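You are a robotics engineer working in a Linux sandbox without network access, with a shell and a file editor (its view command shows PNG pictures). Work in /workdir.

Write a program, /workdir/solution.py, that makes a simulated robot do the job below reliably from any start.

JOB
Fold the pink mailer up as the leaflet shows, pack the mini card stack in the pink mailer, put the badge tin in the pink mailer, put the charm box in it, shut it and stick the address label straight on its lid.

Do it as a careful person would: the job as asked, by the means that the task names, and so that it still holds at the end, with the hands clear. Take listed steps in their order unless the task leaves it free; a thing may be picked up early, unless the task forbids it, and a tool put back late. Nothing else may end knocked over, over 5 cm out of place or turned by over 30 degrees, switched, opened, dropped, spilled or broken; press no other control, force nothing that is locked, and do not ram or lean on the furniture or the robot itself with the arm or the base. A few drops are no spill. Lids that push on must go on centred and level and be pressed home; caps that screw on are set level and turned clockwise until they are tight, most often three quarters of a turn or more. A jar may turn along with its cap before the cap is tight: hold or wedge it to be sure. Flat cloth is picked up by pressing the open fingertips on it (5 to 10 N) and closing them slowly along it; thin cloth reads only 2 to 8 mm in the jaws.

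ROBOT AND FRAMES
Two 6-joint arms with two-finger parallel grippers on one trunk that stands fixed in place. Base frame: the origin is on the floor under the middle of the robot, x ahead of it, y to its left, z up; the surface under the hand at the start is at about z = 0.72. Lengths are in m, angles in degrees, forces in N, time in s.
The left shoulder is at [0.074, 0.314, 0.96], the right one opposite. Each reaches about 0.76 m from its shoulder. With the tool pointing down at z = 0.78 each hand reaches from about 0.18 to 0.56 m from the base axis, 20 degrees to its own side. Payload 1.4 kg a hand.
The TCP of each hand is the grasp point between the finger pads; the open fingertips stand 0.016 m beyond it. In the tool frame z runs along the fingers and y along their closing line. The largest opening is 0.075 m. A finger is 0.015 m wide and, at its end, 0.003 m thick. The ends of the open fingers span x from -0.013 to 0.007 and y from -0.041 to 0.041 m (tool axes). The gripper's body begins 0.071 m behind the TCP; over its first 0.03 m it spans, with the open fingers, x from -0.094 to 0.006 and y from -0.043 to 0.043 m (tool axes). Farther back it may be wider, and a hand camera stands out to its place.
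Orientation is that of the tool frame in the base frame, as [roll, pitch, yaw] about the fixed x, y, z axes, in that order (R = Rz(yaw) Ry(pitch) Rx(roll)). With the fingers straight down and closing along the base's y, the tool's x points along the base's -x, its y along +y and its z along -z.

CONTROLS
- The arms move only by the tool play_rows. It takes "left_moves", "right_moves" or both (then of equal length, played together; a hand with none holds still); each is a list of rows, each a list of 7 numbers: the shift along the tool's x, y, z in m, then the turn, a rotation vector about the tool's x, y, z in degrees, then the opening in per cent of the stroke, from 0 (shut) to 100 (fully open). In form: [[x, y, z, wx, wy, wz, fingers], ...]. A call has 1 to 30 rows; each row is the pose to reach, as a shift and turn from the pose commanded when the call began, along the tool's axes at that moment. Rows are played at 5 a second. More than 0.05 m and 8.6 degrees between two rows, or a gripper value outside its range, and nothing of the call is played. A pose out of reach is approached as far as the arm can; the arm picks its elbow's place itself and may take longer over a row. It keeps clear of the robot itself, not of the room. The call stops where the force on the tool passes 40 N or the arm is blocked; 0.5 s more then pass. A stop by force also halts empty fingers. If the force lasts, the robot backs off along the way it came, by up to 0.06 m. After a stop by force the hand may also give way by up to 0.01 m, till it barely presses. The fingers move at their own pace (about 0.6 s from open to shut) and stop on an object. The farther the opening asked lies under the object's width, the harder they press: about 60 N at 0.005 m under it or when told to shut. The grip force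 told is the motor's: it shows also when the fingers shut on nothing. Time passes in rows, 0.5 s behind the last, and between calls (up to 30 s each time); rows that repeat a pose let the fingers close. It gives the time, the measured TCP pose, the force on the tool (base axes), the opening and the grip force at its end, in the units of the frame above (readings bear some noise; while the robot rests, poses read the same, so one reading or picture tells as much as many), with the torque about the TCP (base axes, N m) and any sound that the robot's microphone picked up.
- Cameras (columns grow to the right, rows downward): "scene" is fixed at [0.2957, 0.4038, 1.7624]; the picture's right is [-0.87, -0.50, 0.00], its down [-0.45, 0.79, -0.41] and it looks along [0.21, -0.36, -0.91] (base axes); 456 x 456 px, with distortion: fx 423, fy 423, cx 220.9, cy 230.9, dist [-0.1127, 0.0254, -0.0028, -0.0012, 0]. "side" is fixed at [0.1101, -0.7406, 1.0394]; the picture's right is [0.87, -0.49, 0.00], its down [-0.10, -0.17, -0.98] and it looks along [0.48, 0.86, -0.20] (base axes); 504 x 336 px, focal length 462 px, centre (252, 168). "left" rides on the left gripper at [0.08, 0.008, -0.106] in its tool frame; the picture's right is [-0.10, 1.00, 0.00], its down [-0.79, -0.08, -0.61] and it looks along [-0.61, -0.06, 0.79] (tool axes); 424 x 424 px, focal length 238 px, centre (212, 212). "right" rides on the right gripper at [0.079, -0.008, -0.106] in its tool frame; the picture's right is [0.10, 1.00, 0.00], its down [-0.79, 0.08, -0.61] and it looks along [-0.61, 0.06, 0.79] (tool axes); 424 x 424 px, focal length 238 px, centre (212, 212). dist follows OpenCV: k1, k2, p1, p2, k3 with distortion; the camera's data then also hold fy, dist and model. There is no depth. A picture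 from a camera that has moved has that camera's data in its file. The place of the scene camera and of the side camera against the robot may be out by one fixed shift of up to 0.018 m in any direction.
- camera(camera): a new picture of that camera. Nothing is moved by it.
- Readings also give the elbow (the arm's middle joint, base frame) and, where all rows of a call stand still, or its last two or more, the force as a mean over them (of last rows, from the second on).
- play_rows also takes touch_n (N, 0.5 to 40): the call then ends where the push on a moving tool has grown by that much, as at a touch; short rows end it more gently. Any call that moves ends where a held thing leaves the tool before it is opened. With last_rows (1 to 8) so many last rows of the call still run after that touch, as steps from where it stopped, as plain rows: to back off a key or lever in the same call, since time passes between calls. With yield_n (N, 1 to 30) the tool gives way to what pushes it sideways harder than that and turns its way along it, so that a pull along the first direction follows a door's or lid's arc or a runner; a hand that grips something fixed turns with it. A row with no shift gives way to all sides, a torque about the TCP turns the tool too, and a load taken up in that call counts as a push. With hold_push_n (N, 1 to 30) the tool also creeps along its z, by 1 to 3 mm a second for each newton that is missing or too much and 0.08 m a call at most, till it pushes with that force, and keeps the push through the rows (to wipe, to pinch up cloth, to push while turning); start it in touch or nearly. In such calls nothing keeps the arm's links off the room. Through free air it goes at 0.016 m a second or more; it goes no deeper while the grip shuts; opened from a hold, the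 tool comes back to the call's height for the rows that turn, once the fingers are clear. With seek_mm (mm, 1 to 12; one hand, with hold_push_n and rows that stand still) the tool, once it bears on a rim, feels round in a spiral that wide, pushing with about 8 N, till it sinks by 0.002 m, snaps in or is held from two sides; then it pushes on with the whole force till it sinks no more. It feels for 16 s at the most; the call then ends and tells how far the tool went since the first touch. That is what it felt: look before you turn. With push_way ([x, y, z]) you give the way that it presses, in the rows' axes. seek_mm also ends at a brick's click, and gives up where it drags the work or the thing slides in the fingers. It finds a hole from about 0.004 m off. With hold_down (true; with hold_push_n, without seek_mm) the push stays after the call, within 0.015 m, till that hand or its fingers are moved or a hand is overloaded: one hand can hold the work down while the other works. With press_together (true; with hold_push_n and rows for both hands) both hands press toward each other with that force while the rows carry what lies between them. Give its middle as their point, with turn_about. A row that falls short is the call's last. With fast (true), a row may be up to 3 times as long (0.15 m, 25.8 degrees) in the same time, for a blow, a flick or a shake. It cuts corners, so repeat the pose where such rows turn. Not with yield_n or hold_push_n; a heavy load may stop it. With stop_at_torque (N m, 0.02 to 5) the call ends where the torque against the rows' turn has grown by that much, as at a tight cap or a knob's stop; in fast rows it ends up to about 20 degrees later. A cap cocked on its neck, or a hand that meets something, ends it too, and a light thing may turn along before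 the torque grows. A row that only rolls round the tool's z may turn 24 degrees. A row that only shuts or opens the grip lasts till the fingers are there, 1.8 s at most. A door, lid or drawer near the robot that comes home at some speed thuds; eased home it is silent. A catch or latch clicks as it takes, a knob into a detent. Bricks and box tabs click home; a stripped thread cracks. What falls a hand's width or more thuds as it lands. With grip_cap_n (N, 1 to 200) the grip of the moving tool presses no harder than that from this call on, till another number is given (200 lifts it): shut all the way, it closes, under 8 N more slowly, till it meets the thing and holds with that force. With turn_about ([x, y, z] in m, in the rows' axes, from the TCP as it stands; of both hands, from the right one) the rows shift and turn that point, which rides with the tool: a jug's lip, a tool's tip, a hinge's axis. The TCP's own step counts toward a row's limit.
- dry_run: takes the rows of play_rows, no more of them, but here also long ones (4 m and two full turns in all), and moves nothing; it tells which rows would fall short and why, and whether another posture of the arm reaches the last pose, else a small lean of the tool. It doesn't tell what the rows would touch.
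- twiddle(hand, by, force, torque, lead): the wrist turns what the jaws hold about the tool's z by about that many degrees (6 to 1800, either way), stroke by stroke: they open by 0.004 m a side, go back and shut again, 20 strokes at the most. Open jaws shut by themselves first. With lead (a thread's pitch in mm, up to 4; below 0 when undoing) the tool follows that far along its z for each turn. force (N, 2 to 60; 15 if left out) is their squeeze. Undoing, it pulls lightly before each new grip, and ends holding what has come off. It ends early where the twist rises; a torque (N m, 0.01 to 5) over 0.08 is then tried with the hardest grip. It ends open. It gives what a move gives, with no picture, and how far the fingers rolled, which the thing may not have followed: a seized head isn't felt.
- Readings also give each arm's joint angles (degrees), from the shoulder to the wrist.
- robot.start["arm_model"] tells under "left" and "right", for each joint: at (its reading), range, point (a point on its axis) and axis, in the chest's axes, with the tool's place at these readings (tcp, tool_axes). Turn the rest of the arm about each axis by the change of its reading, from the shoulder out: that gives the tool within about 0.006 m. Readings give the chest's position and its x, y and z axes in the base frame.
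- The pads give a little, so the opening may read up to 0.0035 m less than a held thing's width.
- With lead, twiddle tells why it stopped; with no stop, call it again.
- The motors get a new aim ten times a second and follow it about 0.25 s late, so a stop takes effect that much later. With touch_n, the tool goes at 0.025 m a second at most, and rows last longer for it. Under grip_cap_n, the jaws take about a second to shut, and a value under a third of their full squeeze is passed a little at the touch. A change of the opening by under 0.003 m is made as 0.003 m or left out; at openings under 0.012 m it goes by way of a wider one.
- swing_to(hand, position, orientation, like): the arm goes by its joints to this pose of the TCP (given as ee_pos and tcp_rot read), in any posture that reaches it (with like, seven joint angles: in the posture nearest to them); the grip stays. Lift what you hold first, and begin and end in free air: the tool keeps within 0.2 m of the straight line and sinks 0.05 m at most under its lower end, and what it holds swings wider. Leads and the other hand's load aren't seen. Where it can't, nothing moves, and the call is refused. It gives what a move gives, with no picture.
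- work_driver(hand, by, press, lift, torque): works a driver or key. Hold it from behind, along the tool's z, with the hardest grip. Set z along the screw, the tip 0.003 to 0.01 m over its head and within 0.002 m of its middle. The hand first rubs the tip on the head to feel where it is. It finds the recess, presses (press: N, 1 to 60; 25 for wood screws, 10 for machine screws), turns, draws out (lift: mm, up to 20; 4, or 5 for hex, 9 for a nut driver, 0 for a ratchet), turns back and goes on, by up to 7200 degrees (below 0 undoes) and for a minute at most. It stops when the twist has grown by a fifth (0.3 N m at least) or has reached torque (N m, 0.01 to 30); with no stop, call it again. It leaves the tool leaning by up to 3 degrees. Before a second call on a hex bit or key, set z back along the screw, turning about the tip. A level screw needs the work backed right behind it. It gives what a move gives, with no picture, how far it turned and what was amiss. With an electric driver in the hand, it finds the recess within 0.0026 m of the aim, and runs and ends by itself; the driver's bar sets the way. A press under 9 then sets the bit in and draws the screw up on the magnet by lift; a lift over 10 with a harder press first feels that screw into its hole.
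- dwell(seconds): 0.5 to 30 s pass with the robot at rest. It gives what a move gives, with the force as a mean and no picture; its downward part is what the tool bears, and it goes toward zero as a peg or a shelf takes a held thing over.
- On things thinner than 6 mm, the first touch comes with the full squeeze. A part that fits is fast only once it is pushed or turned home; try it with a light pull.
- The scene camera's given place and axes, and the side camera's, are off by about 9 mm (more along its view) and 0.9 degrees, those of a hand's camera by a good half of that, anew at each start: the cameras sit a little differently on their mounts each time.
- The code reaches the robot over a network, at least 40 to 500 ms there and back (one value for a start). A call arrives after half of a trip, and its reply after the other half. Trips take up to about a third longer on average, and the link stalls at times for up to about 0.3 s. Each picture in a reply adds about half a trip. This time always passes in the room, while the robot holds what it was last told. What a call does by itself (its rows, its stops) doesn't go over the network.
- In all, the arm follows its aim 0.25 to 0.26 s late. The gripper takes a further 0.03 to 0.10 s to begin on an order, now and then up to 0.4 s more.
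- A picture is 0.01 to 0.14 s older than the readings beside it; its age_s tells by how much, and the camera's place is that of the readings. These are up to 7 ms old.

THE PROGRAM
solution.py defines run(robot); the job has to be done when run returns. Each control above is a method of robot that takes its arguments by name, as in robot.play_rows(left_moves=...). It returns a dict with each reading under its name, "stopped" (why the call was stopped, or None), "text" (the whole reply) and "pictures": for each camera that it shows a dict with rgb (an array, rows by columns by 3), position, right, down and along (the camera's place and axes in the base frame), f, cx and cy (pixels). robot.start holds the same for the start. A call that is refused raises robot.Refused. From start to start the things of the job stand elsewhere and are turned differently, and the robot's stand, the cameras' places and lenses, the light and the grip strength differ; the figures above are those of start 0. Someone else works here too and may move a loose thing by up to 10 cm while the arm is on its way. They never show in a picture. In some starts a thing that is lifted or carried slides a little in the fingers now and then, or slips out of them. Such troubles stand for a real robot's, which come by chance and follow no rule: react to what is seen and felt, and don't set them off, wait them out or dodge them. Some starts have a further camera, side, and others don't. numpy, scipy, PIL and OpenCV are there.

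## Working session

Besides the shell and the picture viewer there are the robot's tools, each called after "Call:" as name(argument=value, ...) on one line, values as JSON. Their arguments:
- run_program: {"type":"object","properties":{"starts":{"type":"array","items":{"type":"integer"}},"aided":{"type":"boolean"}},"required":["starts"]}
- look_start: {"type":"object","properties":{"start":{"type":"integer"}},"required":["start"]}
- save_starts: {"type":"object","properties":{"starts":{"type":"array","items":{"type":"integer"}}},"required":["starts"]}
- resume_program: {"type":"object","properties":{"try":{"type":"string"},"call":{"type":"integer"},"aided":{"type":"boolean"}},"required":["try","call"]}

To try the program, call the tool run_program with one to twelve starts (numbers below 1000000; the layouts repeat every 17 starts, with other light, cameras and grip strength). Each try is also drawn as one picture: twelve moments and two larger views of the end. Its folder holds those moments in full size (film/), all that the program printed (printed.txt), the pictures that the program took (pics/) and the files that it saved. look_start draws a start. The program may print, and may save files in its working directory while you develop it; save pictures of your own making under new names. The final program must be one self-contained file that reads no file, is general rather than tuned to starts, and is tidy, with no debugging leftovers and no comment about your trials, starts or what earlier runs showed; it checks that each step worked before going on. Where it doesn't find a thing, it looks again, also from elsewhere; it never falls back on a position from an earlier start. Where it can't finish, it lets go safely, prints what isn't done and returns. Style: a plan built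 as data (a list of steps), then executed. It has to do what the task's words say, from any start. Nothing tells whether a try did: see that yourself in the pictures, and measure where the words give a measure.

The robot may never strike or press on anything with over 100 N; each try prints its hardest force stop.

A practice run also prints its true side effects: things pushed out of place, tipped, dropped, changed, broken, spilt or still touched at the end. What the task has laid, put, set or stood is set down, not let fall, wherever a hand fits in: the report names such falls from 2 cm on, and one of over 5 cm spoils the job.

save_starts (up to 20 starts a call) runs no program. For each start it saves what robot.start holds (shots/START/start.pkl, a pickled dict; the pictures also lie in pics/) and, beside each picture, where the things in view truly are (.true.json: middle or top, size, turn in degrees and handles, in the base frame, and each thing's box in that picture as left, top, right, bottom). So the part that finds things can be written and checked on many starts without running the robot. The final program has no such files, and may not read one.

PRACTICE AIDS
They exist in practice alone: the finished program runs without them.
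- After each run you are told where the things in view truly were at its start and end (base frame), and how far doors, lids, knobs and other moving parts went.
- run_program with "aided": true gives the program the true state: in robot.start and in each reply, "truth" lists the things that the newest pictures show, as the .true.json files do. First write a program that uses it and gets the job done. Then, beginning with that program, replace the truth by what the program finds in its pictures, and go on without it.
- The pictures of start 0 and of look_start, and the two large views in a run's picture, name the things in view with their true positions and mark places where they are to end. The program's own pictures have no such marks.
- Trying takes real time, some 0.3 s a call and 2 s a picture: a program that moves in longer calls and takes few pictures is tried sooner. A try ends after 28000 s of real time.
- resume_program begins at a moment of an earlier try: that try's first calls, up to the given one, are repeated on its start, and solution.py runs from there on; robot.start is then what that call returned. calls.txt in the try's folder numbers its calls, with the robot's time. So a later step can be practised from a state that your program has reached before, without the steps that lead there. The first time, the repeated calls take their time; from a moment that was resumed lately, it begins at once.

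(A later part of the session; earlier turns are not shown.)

```bash
cd /workdir; cat src/f_fold.py
```

```text
# ---------------------------------------------------------------- folding

Work = namedtuple("Work", "effort side stages pin mailer")
EASY, HARD = 35.0, 90.0
ASKEW, SQUARE = flat_pose(395, -65, 30), flat_pose(400, -50, 4)


def settled(angle, seconds=0.0):
    """The angle that a crease springs back to after it was held at this one."""
    return max(angle - 7, 0) * (0.63 - 0.13 * np.exp(-seconds / 12))


def resistance(panel, angle, rest):
    """The moment that it takes to fold a panel to an angle from the one that it rests at."""
    outline = PANELS[panel].outline
    return STIFF * 0.017 * np.ptp(outline[outline[:, 0] == 0, 1]) * (angle - max(rest, settled(angle)))


STIFF = 1.0


def chain(side, outer=0.0, top=0.0, inner=0.0):
    """Hinge angles of a side's outer wall, wall top and inner wall."""
    return {f"{SIDE[side]} outer wall": outer, f"{SIDE[side]} wall top": top, f"{SIDE[side]} inner wall": inner}


def fingertip(finger=0, opening=0.0):
    """The end of one finger (+1 or -1 along the closing line) or of both, in the tool's frame."""
    return FINGERTIP + vec(0, finger * (opening / 2 + 1.5), 0)


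def touching(attitudes, frame, panel, out, along, edge):
    """Poses in which the shut fingers lie against a panel's outer face with their tips at a spot, and how far off the face these are.

    Fingers that meet the panel's free edge first do so as far from their tips as the spot lies from that edge.
    """
    if edge:
        axis = attitudes[:, :3, 2] @ frame[:3, :3]
        slant = np.clip(atan(-axis[:, 2], -axis[:, 0]), 0, 90) * (axis[:, 2] < 0)
        out = out + (PANELS[panel].outline[:, 0].max() - out) * (1 - cos(slant)) + 4 * sin(slant)
    poses = placed(attitudes, (frame @ shift(out, along))[..., :3, 3])
    centres, radii = gripper_balls(0, 0)
    own = BEHIND_TIP[:len(radii)] < 65
    local = apply(inv(frame) @ poses, centres[own])
    offs = np.where(beside(panel, local) < radii[own], radii[own] + local[..., 2], 0).clip(0)
    off, webs = offs.max(-1), centres[own, 0] < -10
    return shift(*np.outer(-frame[:3, 2], off + CARD / 2)) @ poses, np.where(offs[:, webs].max(-1) > offs[:, ~webs].max(-1), np.inf, off)


def skimming(attitudes, point, finger=0, opening=0.0):
    """Poses with a fingertip over this point and the finger's lowest part at its height."""
    poses = placed(attitudes, point, fingertip(finger, opening))
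    centres, radii = gripper_balls(opening, 0)
    end = (BEHIND_TIP[:len(radii)] < 12) & (finger * centres[:, 1] >= 0)
    return shift(z=point[2] - (apply(poses, centres[end])[..., 2] - radii[end]).min(-1)) @ poses


def aside(mailer, side, poses):
    """A cost that keeps a hand's body on its own side of the mailer."""
    return np.maximum(200 - side * apply(inv(mailer.pose) @ poses, vec(-30, 0, -130))[..., 1], 0) / 100


def lying(mailer):
    return {name: frame for name, frame in mailer.frames().items() if frame[2, 2] > cos(4) and frame[2, 3] < TABLE + 12}


def off_card(mailer, poses):
    """An infinite cost for poses in which the fingertips are not well on a panel that lies on the table."""
    off = np.min([beside(name, apply(inv(frame) @ poses, FINGERTIP)) for name, frame in lying(mailer).items()], axis=0)
    return np.where(off > -6, np.inf, 0)


def pinning(mailer, spots, force):
    """A stage in which the shut fingers pin the card to the table at one of some spots, given in the mailer's frame."""
    attitudes = flat_pose(0, 0, heading_of(mailer.pose), 0) @ ATTITUDES[-ATTITUDES[:, 2, 2] > cos(50)]
    down = np.concatenate([skimming(attitudes, apply(mailer.pose, vec(*spot, CARD))) for spot in spots])
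    return Stage(down, 0, mailer, tuple(lying(mailer)), off_card(mailer, down) + 8 * (1 + down[:, 2, 2]), wrench(-force * UP), ALONE)


def pinning_base(mailer, spots, force=20.0):
    """Like `pinning`, but the nearer to the middle of the base, the better."""
    pin = pinning(mailer, spots, force)
    return pin._replace(cost=pin.cost + ((apply(inv(mailer.pose) @ pin.poses, FINGERTIP)[:, :2] / (16, 28)) ** 2).sum(1))


def standoff(pin):
    """Where a hand sets out from to hold the mailer."""
    return pin.poses @ shift(z=-85 if pin.opening else -60)


def holding(cell, side, pin, work):
    """Of the ways in which a hand can hold the mailer, one that leaves room for the other hand's coming work."""
    pin = pin._replace(cost=pin.cost + 3 * aside(cell.mailer, side, pin.poses))
    stages = [pin, Stage(standoff(pin), pin.opening, cell.mailer, other=ALONE)]
    stages += [pin._replace(mailer=stage.mailer, other=posture(cell, -side, stage)) for stage in work[::-1]]
    return cell.choose(side, stages)[0]


def posture(cell, side, stage):
    return cell.arms[side].solve(stage.poses)[0], stage.opening, stage.force


def plan_work(cell, side, stages, alike=0, pins=None):
    """Choose one hand's way through some stages and, if it is to do so, how the other hand holds the mailer meanwhile."""
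    stages, pin = [stage._replace(other=ALONE) for stage in stages], None
    for _ in range(2):
        way = picks(stages, cell.thread(side, stages, alike))
        effort = cell.effort
        if pins is None:
            break
        pin = holding(cell, -side, pins, way)
        effort += cell.effort
        if cell.effort < 16:
            break
        stages = [stage._replace(other=posture(cell, -side, pin)) for stage in stages]
    return Work(effort, side, way, pin, cell.mailer)


def easiest(planner, options):
    """Some work, planned with whichever of these options makes it easiest; None if none makes it possible."""
    works = []
    for option in options:
        with suppress(Trouble):
            works.append(planner(option))
        if works and works[-1].effort < EASY:
            break
    return min(works, key=lambda work: work.effort, default=None)


def following(cell, stages, planned):
    """Stages moved along with the mailer, which stood at `planned` when they were made."""
    motion = cell.mailer.pose @ inv(planned.pose)
    if np.linalg.norm(apply(motion, planned.pose[:3, 3]) - planned.pose[:3, 3]) > 20 or abs(heading_of(motion)) > 8:
        raise Trouble("the mailer has moved")
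    return [stage._replace(poses=motion @ stage.poses, mailer=stage.mailer.folded({}, motion @ stage.mailer.pose)) for stage in stages]


def hold(cell, side, stage):
    """Come down on the mailer along the fingers, shut them and stay pressed on it."""
    cell.travel(side, standoff(stage), stage.opening)
    look(cell, side)
    down = following(cell, [stage], stage.mailer)[0].poses
    rows = cell.track(side, [Way(shift(z=8) @ down)], 12)
    rows += cell.track(side, [Way(down)] + [Way(None, 0)] * 4 * bool(stage.opening) + [Way(None, None, stage.force)], 4, rows)
    cell.play({side: rows})


def lift_off(cell, side, opening=None, distance=60):
    """Take the push away, open the fingers and back off, as nearly along them as there is room."""
    arm = cell.arms[side]
    if opening:
        cell.move(side, Way(None), Way(None, opening), rest=1, grip_cap_n=200)
    swerves = np.stack(grid((0, -0.4, 0.4), (0, -0.4, 0.4), (0, 0.6, 3)), 1)
    ways, cost = distance * unit(swerves - arm.target[:3, 2]), np.minimum(np.linalg.norm(swerves, axis=1), 1) * 8
    for share in (0.2, 0.5, 1):
        joints, room = arm.solve(shift(*share * ways.T) @ arm.target)
        short = np.minimum([room - 3, *cell.margins(side, joints, Stage(None, arm.grip, cell.mailer)).values()], 0)
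        cost += (short ** 2).sum(0) / 4 + 1000 * (room < 0)
    cell.move(side, Way(None), Way(shift(*ways[cost.argmin()]) @ arm.target), pace=15)


def begin(cell, work):
    """Bring the hands to the start of some work; gives its stages, fitted to where the mailer is then seen."""
    cell.park(work.side if work.pin else -work.side)
    if work.pin:
        hold(cell, -work.side, work.pin)
    cell.travel(work.side, following(cell, work.stages, work.mailer)[0].poses, work.stages[0].opening)
    look(cell, work.side)
    return following(cell, work.stages, work.mailer)


def between(start, goal, share):
    """A pose on the table part of the way from one to another."""
    return flat_pose(*(start + (goal - start) * share)[:2, 3], heading_of(start) + wrap(heading_of(goal) - heading_of(start)) * share)


def remoteness(start, goal):
    """How far one pose on the table is from another, counting a degree as three millimetres."""
    return np.linalg.norm(np.r_[(goal - start)[:2, 3], 3 * wrap(heading_of(goal) - heading_of(start))])


def drawn(mailer, spot, goal):
    """How near to a goal one pull at a spot brings the flat mailer; off its middle, a pull also turns it."""
    lever = np.subtract(spot, (53, 0))
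    spin = vec(-lever[1], lever[0]) / (lever @ lever + 21000)
    rates = np.vstack([np.eye(2) + np.outer((spot[1], -spot[0]), spin), 3 * np.degrees(spin)])
    wanted = inv(mailer.pose) @ goal
    pull = np.linalg.lstsq(rates, np.r_[wanted[:2, 3], 3 * heading_of(wanted)], rcond=None)[0]
    return mailer.pose @ flat_pose(*rates @ pull * (1, 1, 1 / 3) * min(1, 70 / np.linalg.norm(pull)), z=0)


def dragging(mailer, spot, goal):
    """Stages in which the shut fingertips press on the card and draw it along; they slip on it by most of its way."""
    pull = apply(inv(mailer.pose) @ goal, vec(*spot, 0)) - vec(*spot, 0)
    down = pinning(mailer, [spot - 0.4 * pull[:2]], 4.0)
    way, stages = mailer.pose[:3, :3] @ (1.8 * pull + 6 * unit(pull)), []
    for share in (0, 0.5, 1):
        state, poses = mailer.folded({}, between(mailer.pose, goal, share)), shift(*share * way) @ down.poses
        stages.append(down._replace(poses=poses, mailer=state, cost=3 * down.cost + (off_card(state, poses) if share == 1 else 0)))
    above = [stage._replace(poses=shift(z=height) @ stage.poses, force=FREE, cost=0.0)
             for stage, height in ((stages[0], 60), (stages[0], 8), (stages[0], 0), (stages[-1], 60))]
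    return above[:3] + stages + above[3:]


def gripping(frame, out, along, tilt, flip):
    """Poses that grip a panel with the fingertips at a spot, from its free edge, turned by `tilt` in its plane."""
    return frame @ shift(out, along) @ turn(2, tilt) @ turn(1, -90) @ turn(2, 90 * flip) @ shift(*-FINGERTIP)


def towing(mailer, goal):
    """Stages in which the fingers take the standing front wall and carry the mailer by it."""
    along, tilt, flip = grid((-40, -25, 25, 40), range(-45, 46, 15), (1, -1))
    stages = []
    for share, out, opening, lift in ((0, 95, 40, 0), (0, 40, 40, 0), (0, 40, 0, 0), (0, 40, 0, 3), (0.5, 40, 0, 3), (1, 40, 0, 3),
                                      (1, 40, 0, 0), (1, 40, 40, 0), (1, 95, 40, 0)):
        state = mailer.folded({}, between(mailer.pose, goal, share))
        poses = shift(z=lift) @ gripping(state.frames()["front wall"], out, along, tilt, flip)
        stages.append(Stage(poses, opening, state, ("front wall",), (tilt / 45) ** 2 + (along / 40) ** 2 / 3))
    return stages


def next_stroke(cell, goal):
    """The work that brings the mailer nearest to a goal in one go; None if there is none that brings it much nearer."""
    mailer, far = cell.mailer, remoteness(cell.mailer.pose, goal)
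    if mailer.angles["front wall"] > 60:
        strokes = [(None, between(mailer.pose, goal, share * min(1, 200 / far))) for share in (1, 0.6, 0.3)]
    else:
        spots = [(0, 0), (83, 0), (165, 0), (235, 0)] + [(0, side * y) for side in SIDE for y in (60, 120, 180)]
        strokes = [(spot, between(mailer.pose, drawn(mailer, spot, goal), share)) for spot in spots for share in (1, 0.6)]
    crowded = crowding(cell, mailer)
    left = [remoteness(aim, goal) + max(crowding(cell, mailer.folded({}, aim)) - crowded - 25, 0) / 4 for _, aim in strokes]
    best, least = None, far - 8
    for remains, (spot, aim) in sorted(zip(left, strokes), key=lambda pair: pair[0]):
        for side in SIDE if remains < least else ():
            with suppress(Trouble):
                stages = dragging(mailer, spot, aim) if spot else towing(mailer, aim)
                work = plan_work(cell, side, stages, len(stages) - 1)
                cost = remains + work.effort / 3 + np.linalg.norm((cell.arms[side].target - work.stages[0].poses)[:3, 3]) / 100
                best, least = (work, cost) if cost < least else (best, least)
    return best


def slide(cell, goal):
    """Bring the mailer as near to a place on the table as the hands can, stroke by stroke."""
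    for _ in range(10):
        say("   slide", round(remoteness(cell.mailer.pose, goal)), six_of(inv(goal) @ cell.mailer.pose)[[0, 1, 5]])
        work = remoteness(cell.mailer.pose, goal) > 20 and next_stroke(cell, goal)
        if not work:
            return
        stages = begin(cell, work)
        rows = cell.track(work.side, ways_of(stages[1:2]), 12)
        rows += cell.track(work.side, ways_of(stages[2:4]), 4, rows)
        rows += cell.track(work.side, ways_of(stages[4:]), 10, rows)
        cell.play({work.side: rows})
        cell.mailer = stages[-1].mailer
        look(cell, work.side, moved=40)


def crowding(cell, mailer):
    """A cost for the mailer's being too near other things, or over the table's edge."""
    corners = np.concatenate([apply(frame, np.c_[outline, np.zeros(len(outline))]) for name, frame in mailer.frames().items()
                              for ends in [PANELS[name].outline] for outline in (ends, (ends + np.roll(ends, 1, 0)) / 2)])
    gaps = [block.distance(corners).min() - (35 if name == "address label" else 15) for name, block in cell.blocks.items()]
    worked = [mailer.point(name, 70, 0) for name in ("front wall", "left inner wall", "right inner wall")]
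    gaps.append(apply(inv(cell.places["table's edge"]), worked)[:, 0].min() - 10)
    return (np.minimum(gaps, 0) ** 2).sum() / 4


def good_places(cell, best):
    """Places that the mailer has room in, those first that are nearest to the best one and to where it is."""
    poses = flat_pose(*grid(range(325, 446, 15), range(-230, 91, 20), range(-20, 41, 5)))
    costs = np.array([(remoteness(best, pose) / 25) ** 2 + remoteness(cell.mailer.pose, pose) / 40
                      + crowding(cell, cell.mailer.folded({}, pose)) for pose in poses])
    chosen = []
    for i in np.argsort(costs):
        if costs[i] < costs.min() + 45 and all(remoteness(pose, poses[i]) > 32 for pose in chosen):
            chosen.append(poses[i])
    return chosen


def arranged(cell, planner, sides):
    """Some work, planned; if the arms cannot do it well where the mailer stands, it is first slid to where they can."""
    mailer, work = cell.mailer, easiest(planner, sides)
    best, least = None, work.effort - EASY if work else np.inf
    for pose in good_places(cell, cell.station)[:40] if least > HARD - EASY else ():
        cell.mailer = mailer.folded({}, pose)
        elsewhere = easiest(planner, sides)
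        if elsewhere and elsewhere.effort < least:
            best, least = pose, elsewhere.effort
        if least < EASY:
            break
    cell.mailer = mailer
< truncated lines 293-326 >
...(rock / 2, rock)] + [stage(rock), stage(rock / 2, height=25, force=0)])


def level(cell, side, stage):
    """Press both open fingertips down; tells how the planned poses must be moved to lie as the fingers found the work."""
    arm, correction = cell.arms[side], np.eye(4)
    ends = [fingertip(finger, stage.opening) for finger in (1, -1)]
    for _ in range(2):
        cell.move(side, Way(correction @ stage.poses, None, stage.force), pace=4)
        planned = apply(stage.poses, ends)
        rise = apply(arm.pose, ends)[:, 2] - planned[:, 2]
        line = planned[0] - planned[1]
        tilt = unit(np.cross(line, UP)) * atan(rise[0] - rise[1], np.linalg.norm(line))
        correction = shift(z=rise.mean()) @ about(planned.mean(0), pose_of(np.r_[0, 0, 0, tilt]))
        say("   level", rise)
    return correction


def pry(cell, panel, sides, alongs, least, squeeze, pin, rock=34, pace=9, tries=6):
    """Pry a flat panel up, again and again, until it stays open by an angle."""
    side = arranged(cell, lambda side: plan_work(cell, side, prying(cell.mailer, panel, alongs, pin, rock), 8), sides).side
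    cell.park(-side)
    variant = cell.thread(side, prying(cell.mailer, panel, alongs, pin, rock), 8)
    cell.travel(side, picks(prying(cell.mailer, panel, alongs, pin, rock), variant)[0].poses, OPEN)
    before, dip = 0, 2
    for attempt in range(tries + 1):
        cell.follow(side, picks(prying(cell.mailer, panel, alongs, pin, rock), variant)[1:2], pace=12)
        look(cell, side, [span(panel, 0, 35)] * (attempt > 0))
        if cell.mailer.angles[panel] >= least or attempt == tries:
            break
        if attempt and cell.mailer.angles[panel] < before + 3:
            pin, squeeze, dip = min(pin + 3, 22), min(squeeze + 3, 15), min(dip + 1, 4)
        before = cell.mailer.angles[panel]
        work = picks(prying(cell.mailer, panel, alongs, pin, rock, dip), variant)
        cell.follow(side, work[2:3], pace=5)
        correction = level(cell, side, work[3])
        work = [stage._replace(poses=correction @ stage.poses) for stage in work]
        cell.follow(side, work[3:4], pace=5)
        cell.move(side, Way(None, work[4].opening, work[4].force), pace=9, grip_cap_n=squeeze)
        cell.trace("in %.0f %.0f" % (work[4].opening, squeeze), side)
        cell.follow(side, work[5:7], pace=pace, fast=pace > 9, rest=1)
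        cell.trace("up", side, SIDE[side])
        cell.follow(side, work[7:8], pace=3, grip_cap_n=200)
        cell.follow(side, work[8:], pace=12)
    cell.follow(side, picks(prying(cell.mailer, panel, alongs, pin, rock), variant)[:1], pace=15)
    if cell.mailer.angles[panel] < least:
        raise Trouble(f"the {panel} does not come up")


def paging(mailer, side, top):
    """Stages that take the lid by a wing and turn it over like a page; the card may swivel in the fingers."""
    wall, wing = "back wall", f"{SIDE[side]} lid wing"
    tilt, bend, flip = grid(range(-50, 51, 10), range(0, 50, 8), (1, -1))
    start, ajar = mailer.angles[wall], mailer.angles[wing]

    def stage(angle, opening=0.0):
        state = mailer.folded({wall: angle, "lid": 0})
        poses = gripping(state.frames()["lid"] @ PANELS[wing].hinge @ turn(1, -bend), 28, -side * 52, side * tilt, flip)
        return Stage(poses, opening, state, (wing, "lid"), (bend / 25) ** 2 + (tilt / 50) ** 2)

    taken = stage(start, 24)
    entry = placed(taken.poses, mailer.point(wing, 60, -side * 56) + vec(0, 0, max(20 - ajar, 0) / 3))
    return ([taken._replace(poses=shift(z=30) @ entry, touches=()), taken._replace(poses=entry), taken]
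            + [stage(angle) for angle in np.linspace(start, top, 13)])


def raise_back_wall(cell, side, top=126, seconds=28):
    wall, spots = "back wall", [(x, -side * 55) for x in (-38, -26)]
    work = begin(cell, arranged(cell, lambda side: plan_work(cell, side, paging(cell.mailer, side, top), 3, pinning_base(cell.mailer, spots, 22)), [side]))
    cell.follow(side, work[:3], pace=7)
    cell.trace("at", side, SIDE[side])
    cell.move(side, Way(None, 0), rest=1, grip_cap_n=200)
    cell.trace("grip", side, "scene")
    cell.follow(side, work[3:9], pace=14)
    cell.trace("turn", side, "scene")
    cell.follow(side, work[9:], pace=14)
    cell.trace("turn", side, "scene")
    back, rest = eased(cell, work, wall, seconds)
    cell.follow(side, back, pace=14)
    cell.trace("back", side, "scene")
    cell.mailer = cell.mailer.folded({wall: rest})
    lift_off(cell, side, 50)
    lift_off(cell, -side)
    look(cell, -side, [span(wall, 50, 110), span("lid", -10, 40)])


def swinging(mailer, top):
    """Stages in which the fingers grip the front wall from its top edge and swing it up, pressing the mailer down by it."""
    wall, rest = "front wall", mailer.angles["front wall"]
    along, tilt, flip = grid((-68, -50, -32, 32, 50, 68), range(-70, 71, 10), (1, -1))
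    start = max(rest, 36)

    def stage(angle, opening=0.0, force=4.0):
        state = mailer.folded({wall: angle})
        poses = gripping(state.frames()[wall], 44, along, tilt, flip)
        return Stage(poses, opening, state, (wall, "left front ear", "right front ear"), (tilt / 60) ** 2 + (along / 60) ** 2, wrench(-force * UP))

    around = stage(start, 30 + 1.1 * (start - rest), 0)._replace(mailer=mailer)
    return [around._replace(poses=around.poses @ shift(z=-55)), around] + [stage(angle) for angle in np.linspace(start, top, 9)]


def swing_front_wall(cell, top=105, seconds=6):
    planned = arranged(cell, lambda side: plan_work(cell, side, swinging(cell.mailer, top), 10), (RIGHT, LEFT))
    side, work = planned.side, begin(cell, planned)
    cell.follow(side, work[:2], pace=6)
    cell.trace("at", side, SIDE[side])
    cell.move(side, Way(None, 0), rest=1, grip_cap_n=200)
    cell.trace("grip", side, "scene")
    cell.follow(side, work[2:], pace=9)
    cell.trace("turn", side, "scene")
    back, rest = eased(cell, work[2:], "front wall", seconds)
    cell.follow(side, back, pace=12)
    cell.mailer = cell.mailer.folded({"front wall": rest})
    lift_off(cell, side, 34)
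    look(cell, side, [span("front wall", 25, 100)])


def pushing(state, side, panel, spot, rest, lengthwise=0.0, edge=False):
    """A stage in which the shut fingers push a panel round from its outer face, and with a force toward its hinge."""
    frame = state.frames()[panel]
    poses, off = touching(flat_pose(0, 0, heading_of(state.pose), 0) @ ATTITUDES, frame, panel, *spot, edge)
    force = frame[:3, :3] @ vec(-lengthwise, 0, resistance(panel, state.angles[panel], rest) / spot[0])
    return Stage(poses, 0, state, (), np.where(off > 17, np.inf, (off / 7) ** 2 + aside(state, side, poses)), wrench(force))


def straddling(state, point, toward, lean, opening, touches, nods, finger=1):
    """A stage with the leading (1) or the trailing (-1) fingertip at a point; the hand may nod about the line through both."""
    nod, flip = grid(nods, (90, -90))
    poses = shift(*point) @ turn(2, heading_of(state.pose) + toward) @ turn(1, -lean) @ shift(-finger * opening / 2, 0, 5 * np.abs(sin(nod))) @ turn(0, nod) @ attitude(flip)
    return Stage(poses @ shift(*-FINGERTIP), opening, state, touches, (nod / 40) ** 2)


def coming_up(mailer, stage, away):
    """Two stages that bring the fingers in beside where they begin to push."""
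    return [Stage(shift(*away) @ stage.poses @ shift(z=-back), 0, mailer) for back in (60, 0)]


def carrying_over(mailer, side, end, top):
    """Stages in which the shut fingers get behind the front or the back wall and carry it over the base.

    Toward the end the lid may lean on the hand that holds the base.
    """
    wall = f"{END[end]} wall"
    rest, push = mailer.angles[wall], []
    for angle in np.linspace(rest + 2, top, int((top - rest) / 13) + 1):
        state = mailer.folded({wall: angle, "lid": mailer.angles["lid"] - max(angle - 122, 0) * (end == BACK)})
        spot = np.interp(angle, (60, 120), (50, 48)), -side * np.interp(angle, (45, 90), (60, 40)) if end == FRONT else side * 66
        push.append(pushing(state, side, wall, spot, rest, np.interp(angle, (45, 70), (1.5, 0)), end == FRONT))
    return coming_up(mailer, push[0], 16 * end * mailer.pose[:3, 0]) + push


def chain_angles(mailer, side):
    return [mailer.angles[name] for name in chain(side)]


def hoisting(mailer, side):
    """Stages in which the fingers grip a side's inner wall and draw the outer wall up by it, against the ears."""
    outer, _, inner = chain(side)
    raised, top, bent = chain_angles(mailer, side)
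    along, tilt, flip = grid((-24, 0, 24), range(-70, 71, 10), (1, -1))
    start = max(bent, 58 - raised - top)

    def stage(angle, bend, opening=0.0):
        state = mailer.folded(chain(side, angle, top, bend))
        frames = state.frames()
        return Stage(gripping(frames[inner], 36, along, tilt, flip), opening, state, (inner,), (tilt / 50) ** 2 + (along / 30) ** 2,
                     wrench(frames[outer][:3, 2] * resistance(outer, angle, raised) / WALL_HEIGHT))

    centred = stage(raised, start, 36)._replace(force=FREE)
    under = shift(*-max(60 * sin(start - bent) - 6, 0) * centred.mailer.frames()[inner][:3, 2]) @ centred.poses
    return ([Stage(under @ shift(z=-back), 36, mailer, (inner,)) for back in (50, 0)] + [centred]
            + [stage(angle, min(start, 104 - top - angle)) for angle in np.linspace(raised, 88, 8)])


def side_pins(mailer, side):
    return pinning_base(mailer, [(x, -side * y) for x in (-20, -6, 8) for y in (8, 26, 44)])


def hoist(cell, side, seconds=6):
    outer, _, inner = chain(side)
    work = begin(cell, arranged(cell, lambda side: plan_work(cell, side, hoisting(cell.mailer, side), 10, side_pins(cell.mailer, side)), [side]))
    cell.follow(side, work[:3], pace=6)
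    cell.trace("at", side, SIDE[side])
    cell.move(side, Way(None, 0), rest=1, grip_cap_n=200)
    cell.trace("grip", side, "scene")
    cell.follow(side, work[3:], pace=9)
    cell.trace("turn", side, "scene")
    back, rest = eased(cell, work[3:], outer, seconds)
    cell.follow(side, back[:-2], pace=12)
    cell.mailer = cell.mailer.folded(chain(side, rest, 0, 28))
    lift_off(cell, side, 40)
    lift_off(cell, -side)
    look(cell, side, [[chain(side, angle, 0, bend) for angle in range(0, 80, 6) for bend in range(10, 60, 8)]])


ROLL = ((90, 10, 45, 12, 28, 36, 5, 2), (90, 35, 45, 12, 28, 30, 6, 3), (90, 65, 45, 14, 25, 25, 4, 4), (90, 90, 45, 18, 18, 23, 0, 6),
        (90, 105, 50, 26, 10, 20, 0, 8), (90, 104, 66, 36, 4, 15, 0, 8), (90, 97, 83, 40, 0, 10, 0, 6))


def rolling(mailer, side):
    """Stages in which one finger pushes a side's inner wall over the ears, the other gets behind the outer wall, and both pinch.

    The finger starts close to the wall top and slides toward the free edge, so that the wall top takes its share of the fold.
    """
    outer, _, inner = chain(side)
    raised, top, bent = chain_angles(mailer, side)
    touches = carried_by(outer) + [f"{SIDE[side]} {end} ear" for end in END.values()]

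    def stage(angle, top, bend, out, lean, opening, inward, down):
        state = mailer.folded(chain(side, angle, top, bend))
        poses = straddling(state, state.point(inner, out, side * 16, -CARD / 2), -side * 90, lean, opening, touches, range(-52, 53, 4))
        return poses._replace(force=wrench(-side * inward * mailer.pose[:3, 1] - down * UP))

    push = [stage(raised + share * (90 - raised), top, bent + 8 * share, 14, np.clip(105 - raised - top - bent, 28, 40), 12 + 24 * share, 2 * share, 0)
            for share in (0, 0.35, 0.7, 1)]
    clear = shift(*-14 * mailer.frames()[inner][:3, 2]) @ push[0].poses
    return [Stage(clear @ shift(z=-back), 12, mailer) for back in (50, 0)] + push + [stage(*values) for values in ROLL]


def roll_in(cell, side):
    work = begin(cell, arranged(cell, lambda side: plan_work(cell, side, rolling(cell.mailer, side), 2, side_pins(cell.mailer, side)), [side]))
    cell.sounds = []
    cell.follow(side, work[:2], pace=9)
    cell.trace("in", side, SIDE[side])
    cell.follow(side, work[2:6], pace=8)
    cell.trace("roll", side, "scene")
    for stage in work[6:]:
        cell.follow(side, [stage], pace=4, grip_cap_n=200)
        cell.trace("roll", side, "scene")
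    for squeeze in (15, 60):
        if not cell.sounds:
            cell.move(side, Way(None, 0, work[-1].force), rest=5, grip_cap_n=squeeze)
            cell.trace("pinch", side, "scene")
    cell.mailer = work[-1].mailer
    cell.move(side, Way(None), Way(None, 26), rest=1, grip_cap_n=200)
    cell.trace("open", side, SIDE[side])
    lift_off(cell, side)
    lift_off(cell, -side)
    if not cell.sounds:
        raise Trouble(f"the {SIDE[side]} wall has not clicked home")


def stepwise(cell, side, stages, **options):
    if not STEP: return cell.follow(side, stages, **options)
    for stage in stages:
        cell.follow(side, [stage], **options); cell.trace("F%.1f" % np.linalg.norm(stage.force[:3]), side, "scene")


STEP = 0


def carry_over(cell, end, top=146, seconds=10):
    wall = f"{END[end]} wall"
    spots = vec((12, 20), (12, 42), (24, 25), (24, 48), (33, 52))
    planned = arranged(cell, lambda side: plan_work(cell, side, carrying_over(cell.mailer, side, end, top), 2,
                                                    pinning_base(cell.mailer, spots * (-end, -side))), (end, -end))
    side, work = planned.side, begin(cell, planned)
    cell.follow(side, work[:2], pace=9)
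    cell.trace("in", side)
    stepwise(cell, side, work[2:], pace=8)
    back, rest = eased(cell, work, wall, seconds)
    cell.trace("held", side, "scene")
    cell.follow(side, back, pace=12)
    cell.mailer = cell.mailer.folded({wall: rest})
    lift_off(cell, side)
    lift_off(cell, -side)
    look(cell, None, [span(wall, 50, 110)])


def turning_in(mailer, side, flap, spot, top):
    """Stages in which the shut fingers push an ear or a wing round toward the inside."""
    rest = mailer.angles[flap]
    push = [pushing(mailer.folded({flap: angle}), side, flap, spot, rest) for angle in np.linspace(rest + 2, top, int((top - rest) / 16) + 2)]
    return coming_up(mailer, push[0], -14 * mailer.frames()[flap][:3, 2] + 4 * UP) + push


def fold_ear(cell, side, end, top=140, seconds=3):
    ear, spots = f"{SIDE[side]} {END[end]} ear", [(x, -side * y) for x in (-16, 0, 16) for y in (15, 42)]
    work = begin(cell, arranged(cell, lambda side: plan_work(cell, side, turning_in(cell.mailer, side, ear, (34, -side * end * 17), top), 2,
                                                             pinning_base(cell.mailer, spots, 22)), [side]))
    cell.follow(side, work[:2], pace=9)
    cell.trace("in", side, SIDE[side])
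    stepwise(cell, side, work[2:], pace=9)
    back, rest = eased(cell, work, ear, seconds)
    cell.trace("held", side, "scene")
    cell.follow(side, back, pace=12)
    cell.mailer = cell.mailer.folded({ear: rest})
    lift_off(cell, side)
    lift_off(cell, -side)
    look(cell, -side, [span(ear, 40, 120)])
```

```bash
cd /workdir; sed -n 290,330p src/f_fold.py; cat src/b_arm.py
```

```text
        if least < EASY:
            break
    cell.mailer = mailer
    if best is not None:
        slide(cell, best)
        work = easiest(planner, sides)
    if work is None:
        raise Trouble("the arms cannot get at the work")
    return work


def eased(cell, work, hinge, seconds):
    """Keep a panel at the end of its way for a while; gives the stages that let it spring back, and where it will rest."""
    cell.wait(seconds)
    rest = settled(work[-1].mailer.angles[hinge], seconds + 2)
    back = [(stage, stage.mailer.angles[hinge]) for stage in work[-2::-1] if stage.mailer.angles[hinge] > rest - 14]
    return [stage._replace(force=stage.force * np.clip((angle - rest) / (angle - settled(angle)), 0, 1)) for stage, angle in back], rest


def prying(mailer, panel, alongs, pin, rock=32, dip=2):
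    """Stages in which one finger pins the card behind a crease while the other grips the panel's edge and takes it up."""
    reach, start = PANELS[panel].outline[:, 0].max(), mailer.angles[panel]
    hinge = mailer.folded({panel: 0}).frames()[panel]
    fin, along, nod = grid((90, -90), alongs, range(-40, 41, 10))
    behind = min(OPEN - reach - 1, 16)

    def stage(tilt, gripped=False, height=0.0, force=pin, share=1.0):
        angle = start + max(tilt, 0) * (1 + behind / reach) * gripped
        width = reach * cos(angle - tilt) + behind * cos(tilt) - 3 if gripped else OPEN
        pivot = hinge @ shift(-behind, along, CARD / 2 + height)
        poses = pivot @ turn(1, -tilt) @ shift(width / 2 + 3, 0, 6 * np.abs(sin(nod))) @ turn(0, nod) @ attitude(fin) @ shift(*-FINGERTIP)
        load = wrench(-force * UP, share * (pivot[:, :3, 3] - apply(poses, FINGERTIP)))
        return Stage(poses, reach * cos(start) - 7 if gripped else OPEN, mailer.folded({panel: angle}), (panel, PANELS[panel].parent),
                     np.abs(nod) / 30, load)

    return ([stage(-2, height=height, force=0) for height in (45, 18, 0)] + [stage(-2, share=0), stage(-dip, True, share=0.6)]
            + [stage(tilt, True) for tilt in (rock / 2, rock)] + [stage(rock), stage(rock / 2, height=25, force=0)])


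def level(cell, side, stage):
    """Press both open fingertips down; tells how the planned poses must be moved to lie as the fingers found the work."""
# ---------------------------------------------------------------- the arms

JOINTS = [0, 1, 3, 4, 5, 6]
JOINT_RANGE = np.array([[-148, -88, 2, -88, 2, -118], [173, 118, 175, 88, 178, 118]], float)
JOINT_STIFFNESS = vec(80, 80, 80, 20, 20, 20) * 1000 * np.pi / 180
JOINT_FRICTION = vec(0.27, 0.68, 0.42, 0.4, 0.5, 0.4)
JOINT_SAG = vec(0, 0.025, 0.076, 0.464, 0.229, 0) / 1000
JOINT_PLAY = vec(0, 0.12, 0.08, 0.15, 0.33, 0)
UPPER_ARM, FOREARM, WRIST, TOOL = vec(0, 0, 264), vec(245, 0, 60), vec(74, 0, 0), vec(44, 0, 166.4)
OPEN = 75.0
FINGERTIP = vec(1, 0, 16)
BEAM = Block(shift(55, 0, 825), (215, 800, 68))

FREE = np.zeros(6)
Way = namedtuple("Way", "pose grip force", defaults=(None, FREE))


def wrench(force, offset=(0, 0, 0)):
    """A force that acts this far from the middle of the fingertips, and its moment about that."""
    return np.concatenate(np.broadcast_arrays(force, np.cross(offset, force)), -1)


def gripper_balls(opening, side):
    """Centres and radii of balls that fill the gripper."""
    finger = [(5.5 - 0.14 * h, 16 - h, 1.5 + 0.14 * h) for h in (2, 6, 10.5, 16, 22.5, 30, 39, 50, 63)]
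    finger += [(-4.5, 14, 1.6), (-12, 2, 2), (-20, -12, 2.5), (-28, -25, 3), (-52, -37, 3), (-80, -46, 3), (-90, -53, 4),
               (-14, -25, 5), (-25, -40, 7), (-50, -49, 6)]
    balls = [(x, s * (opening / 2 + r), z, r) for x, z, r in finger for s in (1, -1)]
    balls += [(x, y, -69, 15) for x in (-7, -32, -56, -81) for y in (-30, 0, 30)]
    balls += [(-44, 0, -110, 31), (-44, 0, -140, 31), (10, 8 * side, -122, 8), (35, 8 * side, -118, 8),
              (60, 8 * side, -114, 8), (85, 8 * side, -111, 18)]
    balls = np.array(balls, float)
    return balls[:, :3], balls[:, 3]


ARM_BALLS = {4: vec((0, 0, 0, 33), (0, 0, 34, 33), (4, 0, 68, 32)),
             3: vec((2, -12, 2, 43), (0, 14, 0, 38), (48, 0, 58, 35), (48, 0, 0, 38)),
             2: vec((40, 0, 40, 44), (78, 0, 55, 38), (120, 0, 57, 34), (160, 0, 60, 36), (205, 0, 62, 40)),
             1: vec((0, 0, 260, 52), (0, 0, 205, 38), (0, 0, 160, 38), (0, 0, 115, 38))}
ARM_RADII = np.concatenate([balls[:, 3] for balls in ARM_BALLS.values()])
BEHIND_TIP = np.r_[FINGERTIP[2] - gripper_balls(0, 1)[0][:, 2], np.full(len(ARM_RADII), 200.0), 0]
EMPTY = vec(-44, 0, -120, 1)


class Arm:
    """One arm: its kinematics as read and as calibrated, and what it was last told."""

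    def __init__(self, side, start):
        self.side, self.name = side, SIDE[side]
        self.foot = shift(*1000 * np.add(start["chest position"], start["arm_model"][self.name]["point"][0]))
        self.foot[2, 3] = 1000 * start["chest position"][2]
        self.signs = vec(-side, 1, 1, 1, side, -side)
        self.errors = np.zeros(18)      # joint offsets, the foot's pose, the camera's pose on the tool
        self.burden = EMPTY             # the centre and the radius of a ball round what the hand carries
        self.read(start)
        self.lens = inv(self.reading) @ camera_pose(start["pictures"][self.name])
        self.command, self.aim = self.reading, self.joints
        self.grip, self.force, self.drift = min(OPEN, self.width), FREE, np.zeros(6)

    def read(self, reply):
        self.reading = shift(*1000 * np.array(reply[self.name + "_ee_pos"]))
        self.reading[:3, :3] = Rotation.from_euler("xyz", reply[self.name + "_tcp_rot"], degrees=True).as_matrix()
        self.joints = self.inverse(self.reading)[0]
        self.width = 1000 * reply[self.name + "_grip_width"]
        self.load = np.array(reply[self.name + "_contact_force"])

    def links(self, joints):
        """Frames of the six links and of the tool, as the motors reckon them."""
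        a = np.moveaxis((joints - vec(0, 0, 90, 0, 90, 0)) * self.signs, -1, 0)
        frames = [self.foot @ turn(2, a[0])]
        for offset, axis, angle in zip((vec(20, 0, 0), UPPER_ARM, FOREARM, WRIST, np.zeros(3)), (1, 1, 1, 2, 0), a[1:]):
            frames.append(frames[-1] @ shift(*offset) @ turn(axis, angle))
        return frames + [frames[-1] @ turn(1, 90) @ shift(*TOOL)]

    def inverse(self, pose):
        """Joint angles for tool poses as the motors reckon them, and how far these stay inside the arm's range."""
        wrist = inv(self.foot) @ pose @ shift(*-TOOL) @ turn(1, -90)
        swing = atan(wrist[..., 1, 3], wrist[..., 0, 3])
        m = turn(2, -swing) @ wrist
        pitch = atan(-m[..., 2, 0], m[..., 0, 0])
        pitch = np.where(pitch < -120, pitch + 360, pitch)
        out, up = m[..., 0, 3] - 20 - WRIST[0] * cos(pitch), m[..., 2, 3] + WRIST[0] * sin(pitch)
        upper, fore, span = UPPER_ARM[2], np.linalg.norm(FOREARM), np.hypot(out, up)
        bend = np.degrees(np.arccos(np.clip((span ** 2 - upper ** 2 - fore ** 2) / (2 * upper * fore), -1, 1)))
        shoulder = atan(out, up) - atan(fore * sin(bend), upper + fore * cos(bend))
        elbow = bend - atan(FOREARM[0], FOREARM[2])
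        joints = np.stack([swing, shoulder, elbow, pitch - shoulder - elbow,
                           np.degrees(np.arcsin(np.clip(m[..., 1, 0], -1, 1))), atan(-m[..., 1, 2], m[..., 1, 1])], -1)
        joints = joints * self.signs + vec(0, 0, 90, 0, 90, 0)
        room = np.minimum(joints - JOINT_RANGE[0], JOINT_RANGE[1] - joints)
        room[..., 4] -= 12
        return joints, np.minimum(room.min(-1), np.minimum(bend - 18, (upper + fore - span) / 2))

    def torques(self, frames, point, force, first=6):
        """Joint torques of a force and moment at a point that the joints before `first` carry."""
        arms = np.stack([f[..., :3, 3] for f in frames[:6]], -2)
        axes = np.stack([f[..., :3, axis] for f, axis in zip(frames, (2, 1, 1, 1, 2, 0))], -2)
        moments = np.cross(point[..., None, :] - arms, force[..., None, :3]) + force[..., None, 3:]
        return (axes * moments).sum(-1) * self.signs * (np.arange(6) < first)

    def sag(self, joints, force=FREE):
        """How far the links hang off their motors under their own weight while the tool pushes with this force."""
        f = self.links(joints)
        masses = [(1, UPPER_ARM / 2, 1.3), (2, FOREARM / 2, 0.9), (3, WRIST / 2, 0.45),
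                  (6, vec(-44, 0, -170), 0.35), (6, vec(-35, 0, -90), 0.6)]
        weight = sum(self.torques(f, apply(f[i], at), wrench(vec(0, 0, -9.81 * kg)), min(i + 1, 6)) for i, at, kg in masses)
        weight = weight - self.torques(f, apply(f[6], FINGERTIP), force)
        return JOINT_SAG * weight + JOINT_PLAY * np.tanh(weight / 100)

    def mounting(self):
        return self.foot @ pose_of(self.errors[6:12]) @ inv(self.foot)

    def true_lens(self):
        return shift(*self.errors[12:15]) @ self.lens @ pose_of(np.r_[0, 0, 0, self.errors[15:]])

    def true_links(self, joints, force=FREE):
        return [self.mounting() @ f for f in self.links(joints + self.errors[:6] + self.sag(joints, force))]

    def solve(self, pose):
        """Motor angles that truly bring the tool to these poses, and their room to the limits."""
        joints, room = self.inverse(inv(self.mounting()) @ pose)
        joints = joints - self.errors[:6] - self.sag(joints)
        return joints, np.minimum(room, np.minimum(joints - JOINT_RANGE[0], JOINT_RANGE[1] - joints).min(-1))

    @property
    def pose(self):
        return self.true_links(self.joints, self.force)[-1]

    @property
    def target(self):
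        return self.true_links(self.aim)[-1]

    def balls(self, links, opening):
        centres, radii = gripper_balls(opening, self.side)
        parts = [apply(links[6], centres)] + [apply(links[i], balls[:, :3]) for i, balls in ARM_BALLS.items()]
        return np.concatenate(parts + [apply(links[6], self.burden[None, :3])], -2), np.r_[radii, ARM_RADII, self.burden[3]]

    def strained(self, joints, force):
        """The motors' aim that makes the soft joints stand at these angles and push with this force."""
        if not np.any(force):
            return joints
        frames = self.links(joints)
        bend = self.torques(frames, apply(frames[6], FINGERTIP), force) / JOINT_STIFFNESS
        return joints + bend + self.sag(joints) - self.sag(joints, force)

    def compensated(self, joints, force):
        """The pose to command for these angles and this force, with a lead for the joints' friction."""
        self.drift = np.clip(self.drift + (joints - self.aim) / 0.15, -1, 1)
        self.aim, self.force = joints, force
        aim = self.strained(joints, force) + JOINT_FRICTION * self.drift
        return self.links(np.clip(aim, JOINT_RANGE[0] + 0.5, JOINT_RANGE[1] - 0.5))[-1]
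```

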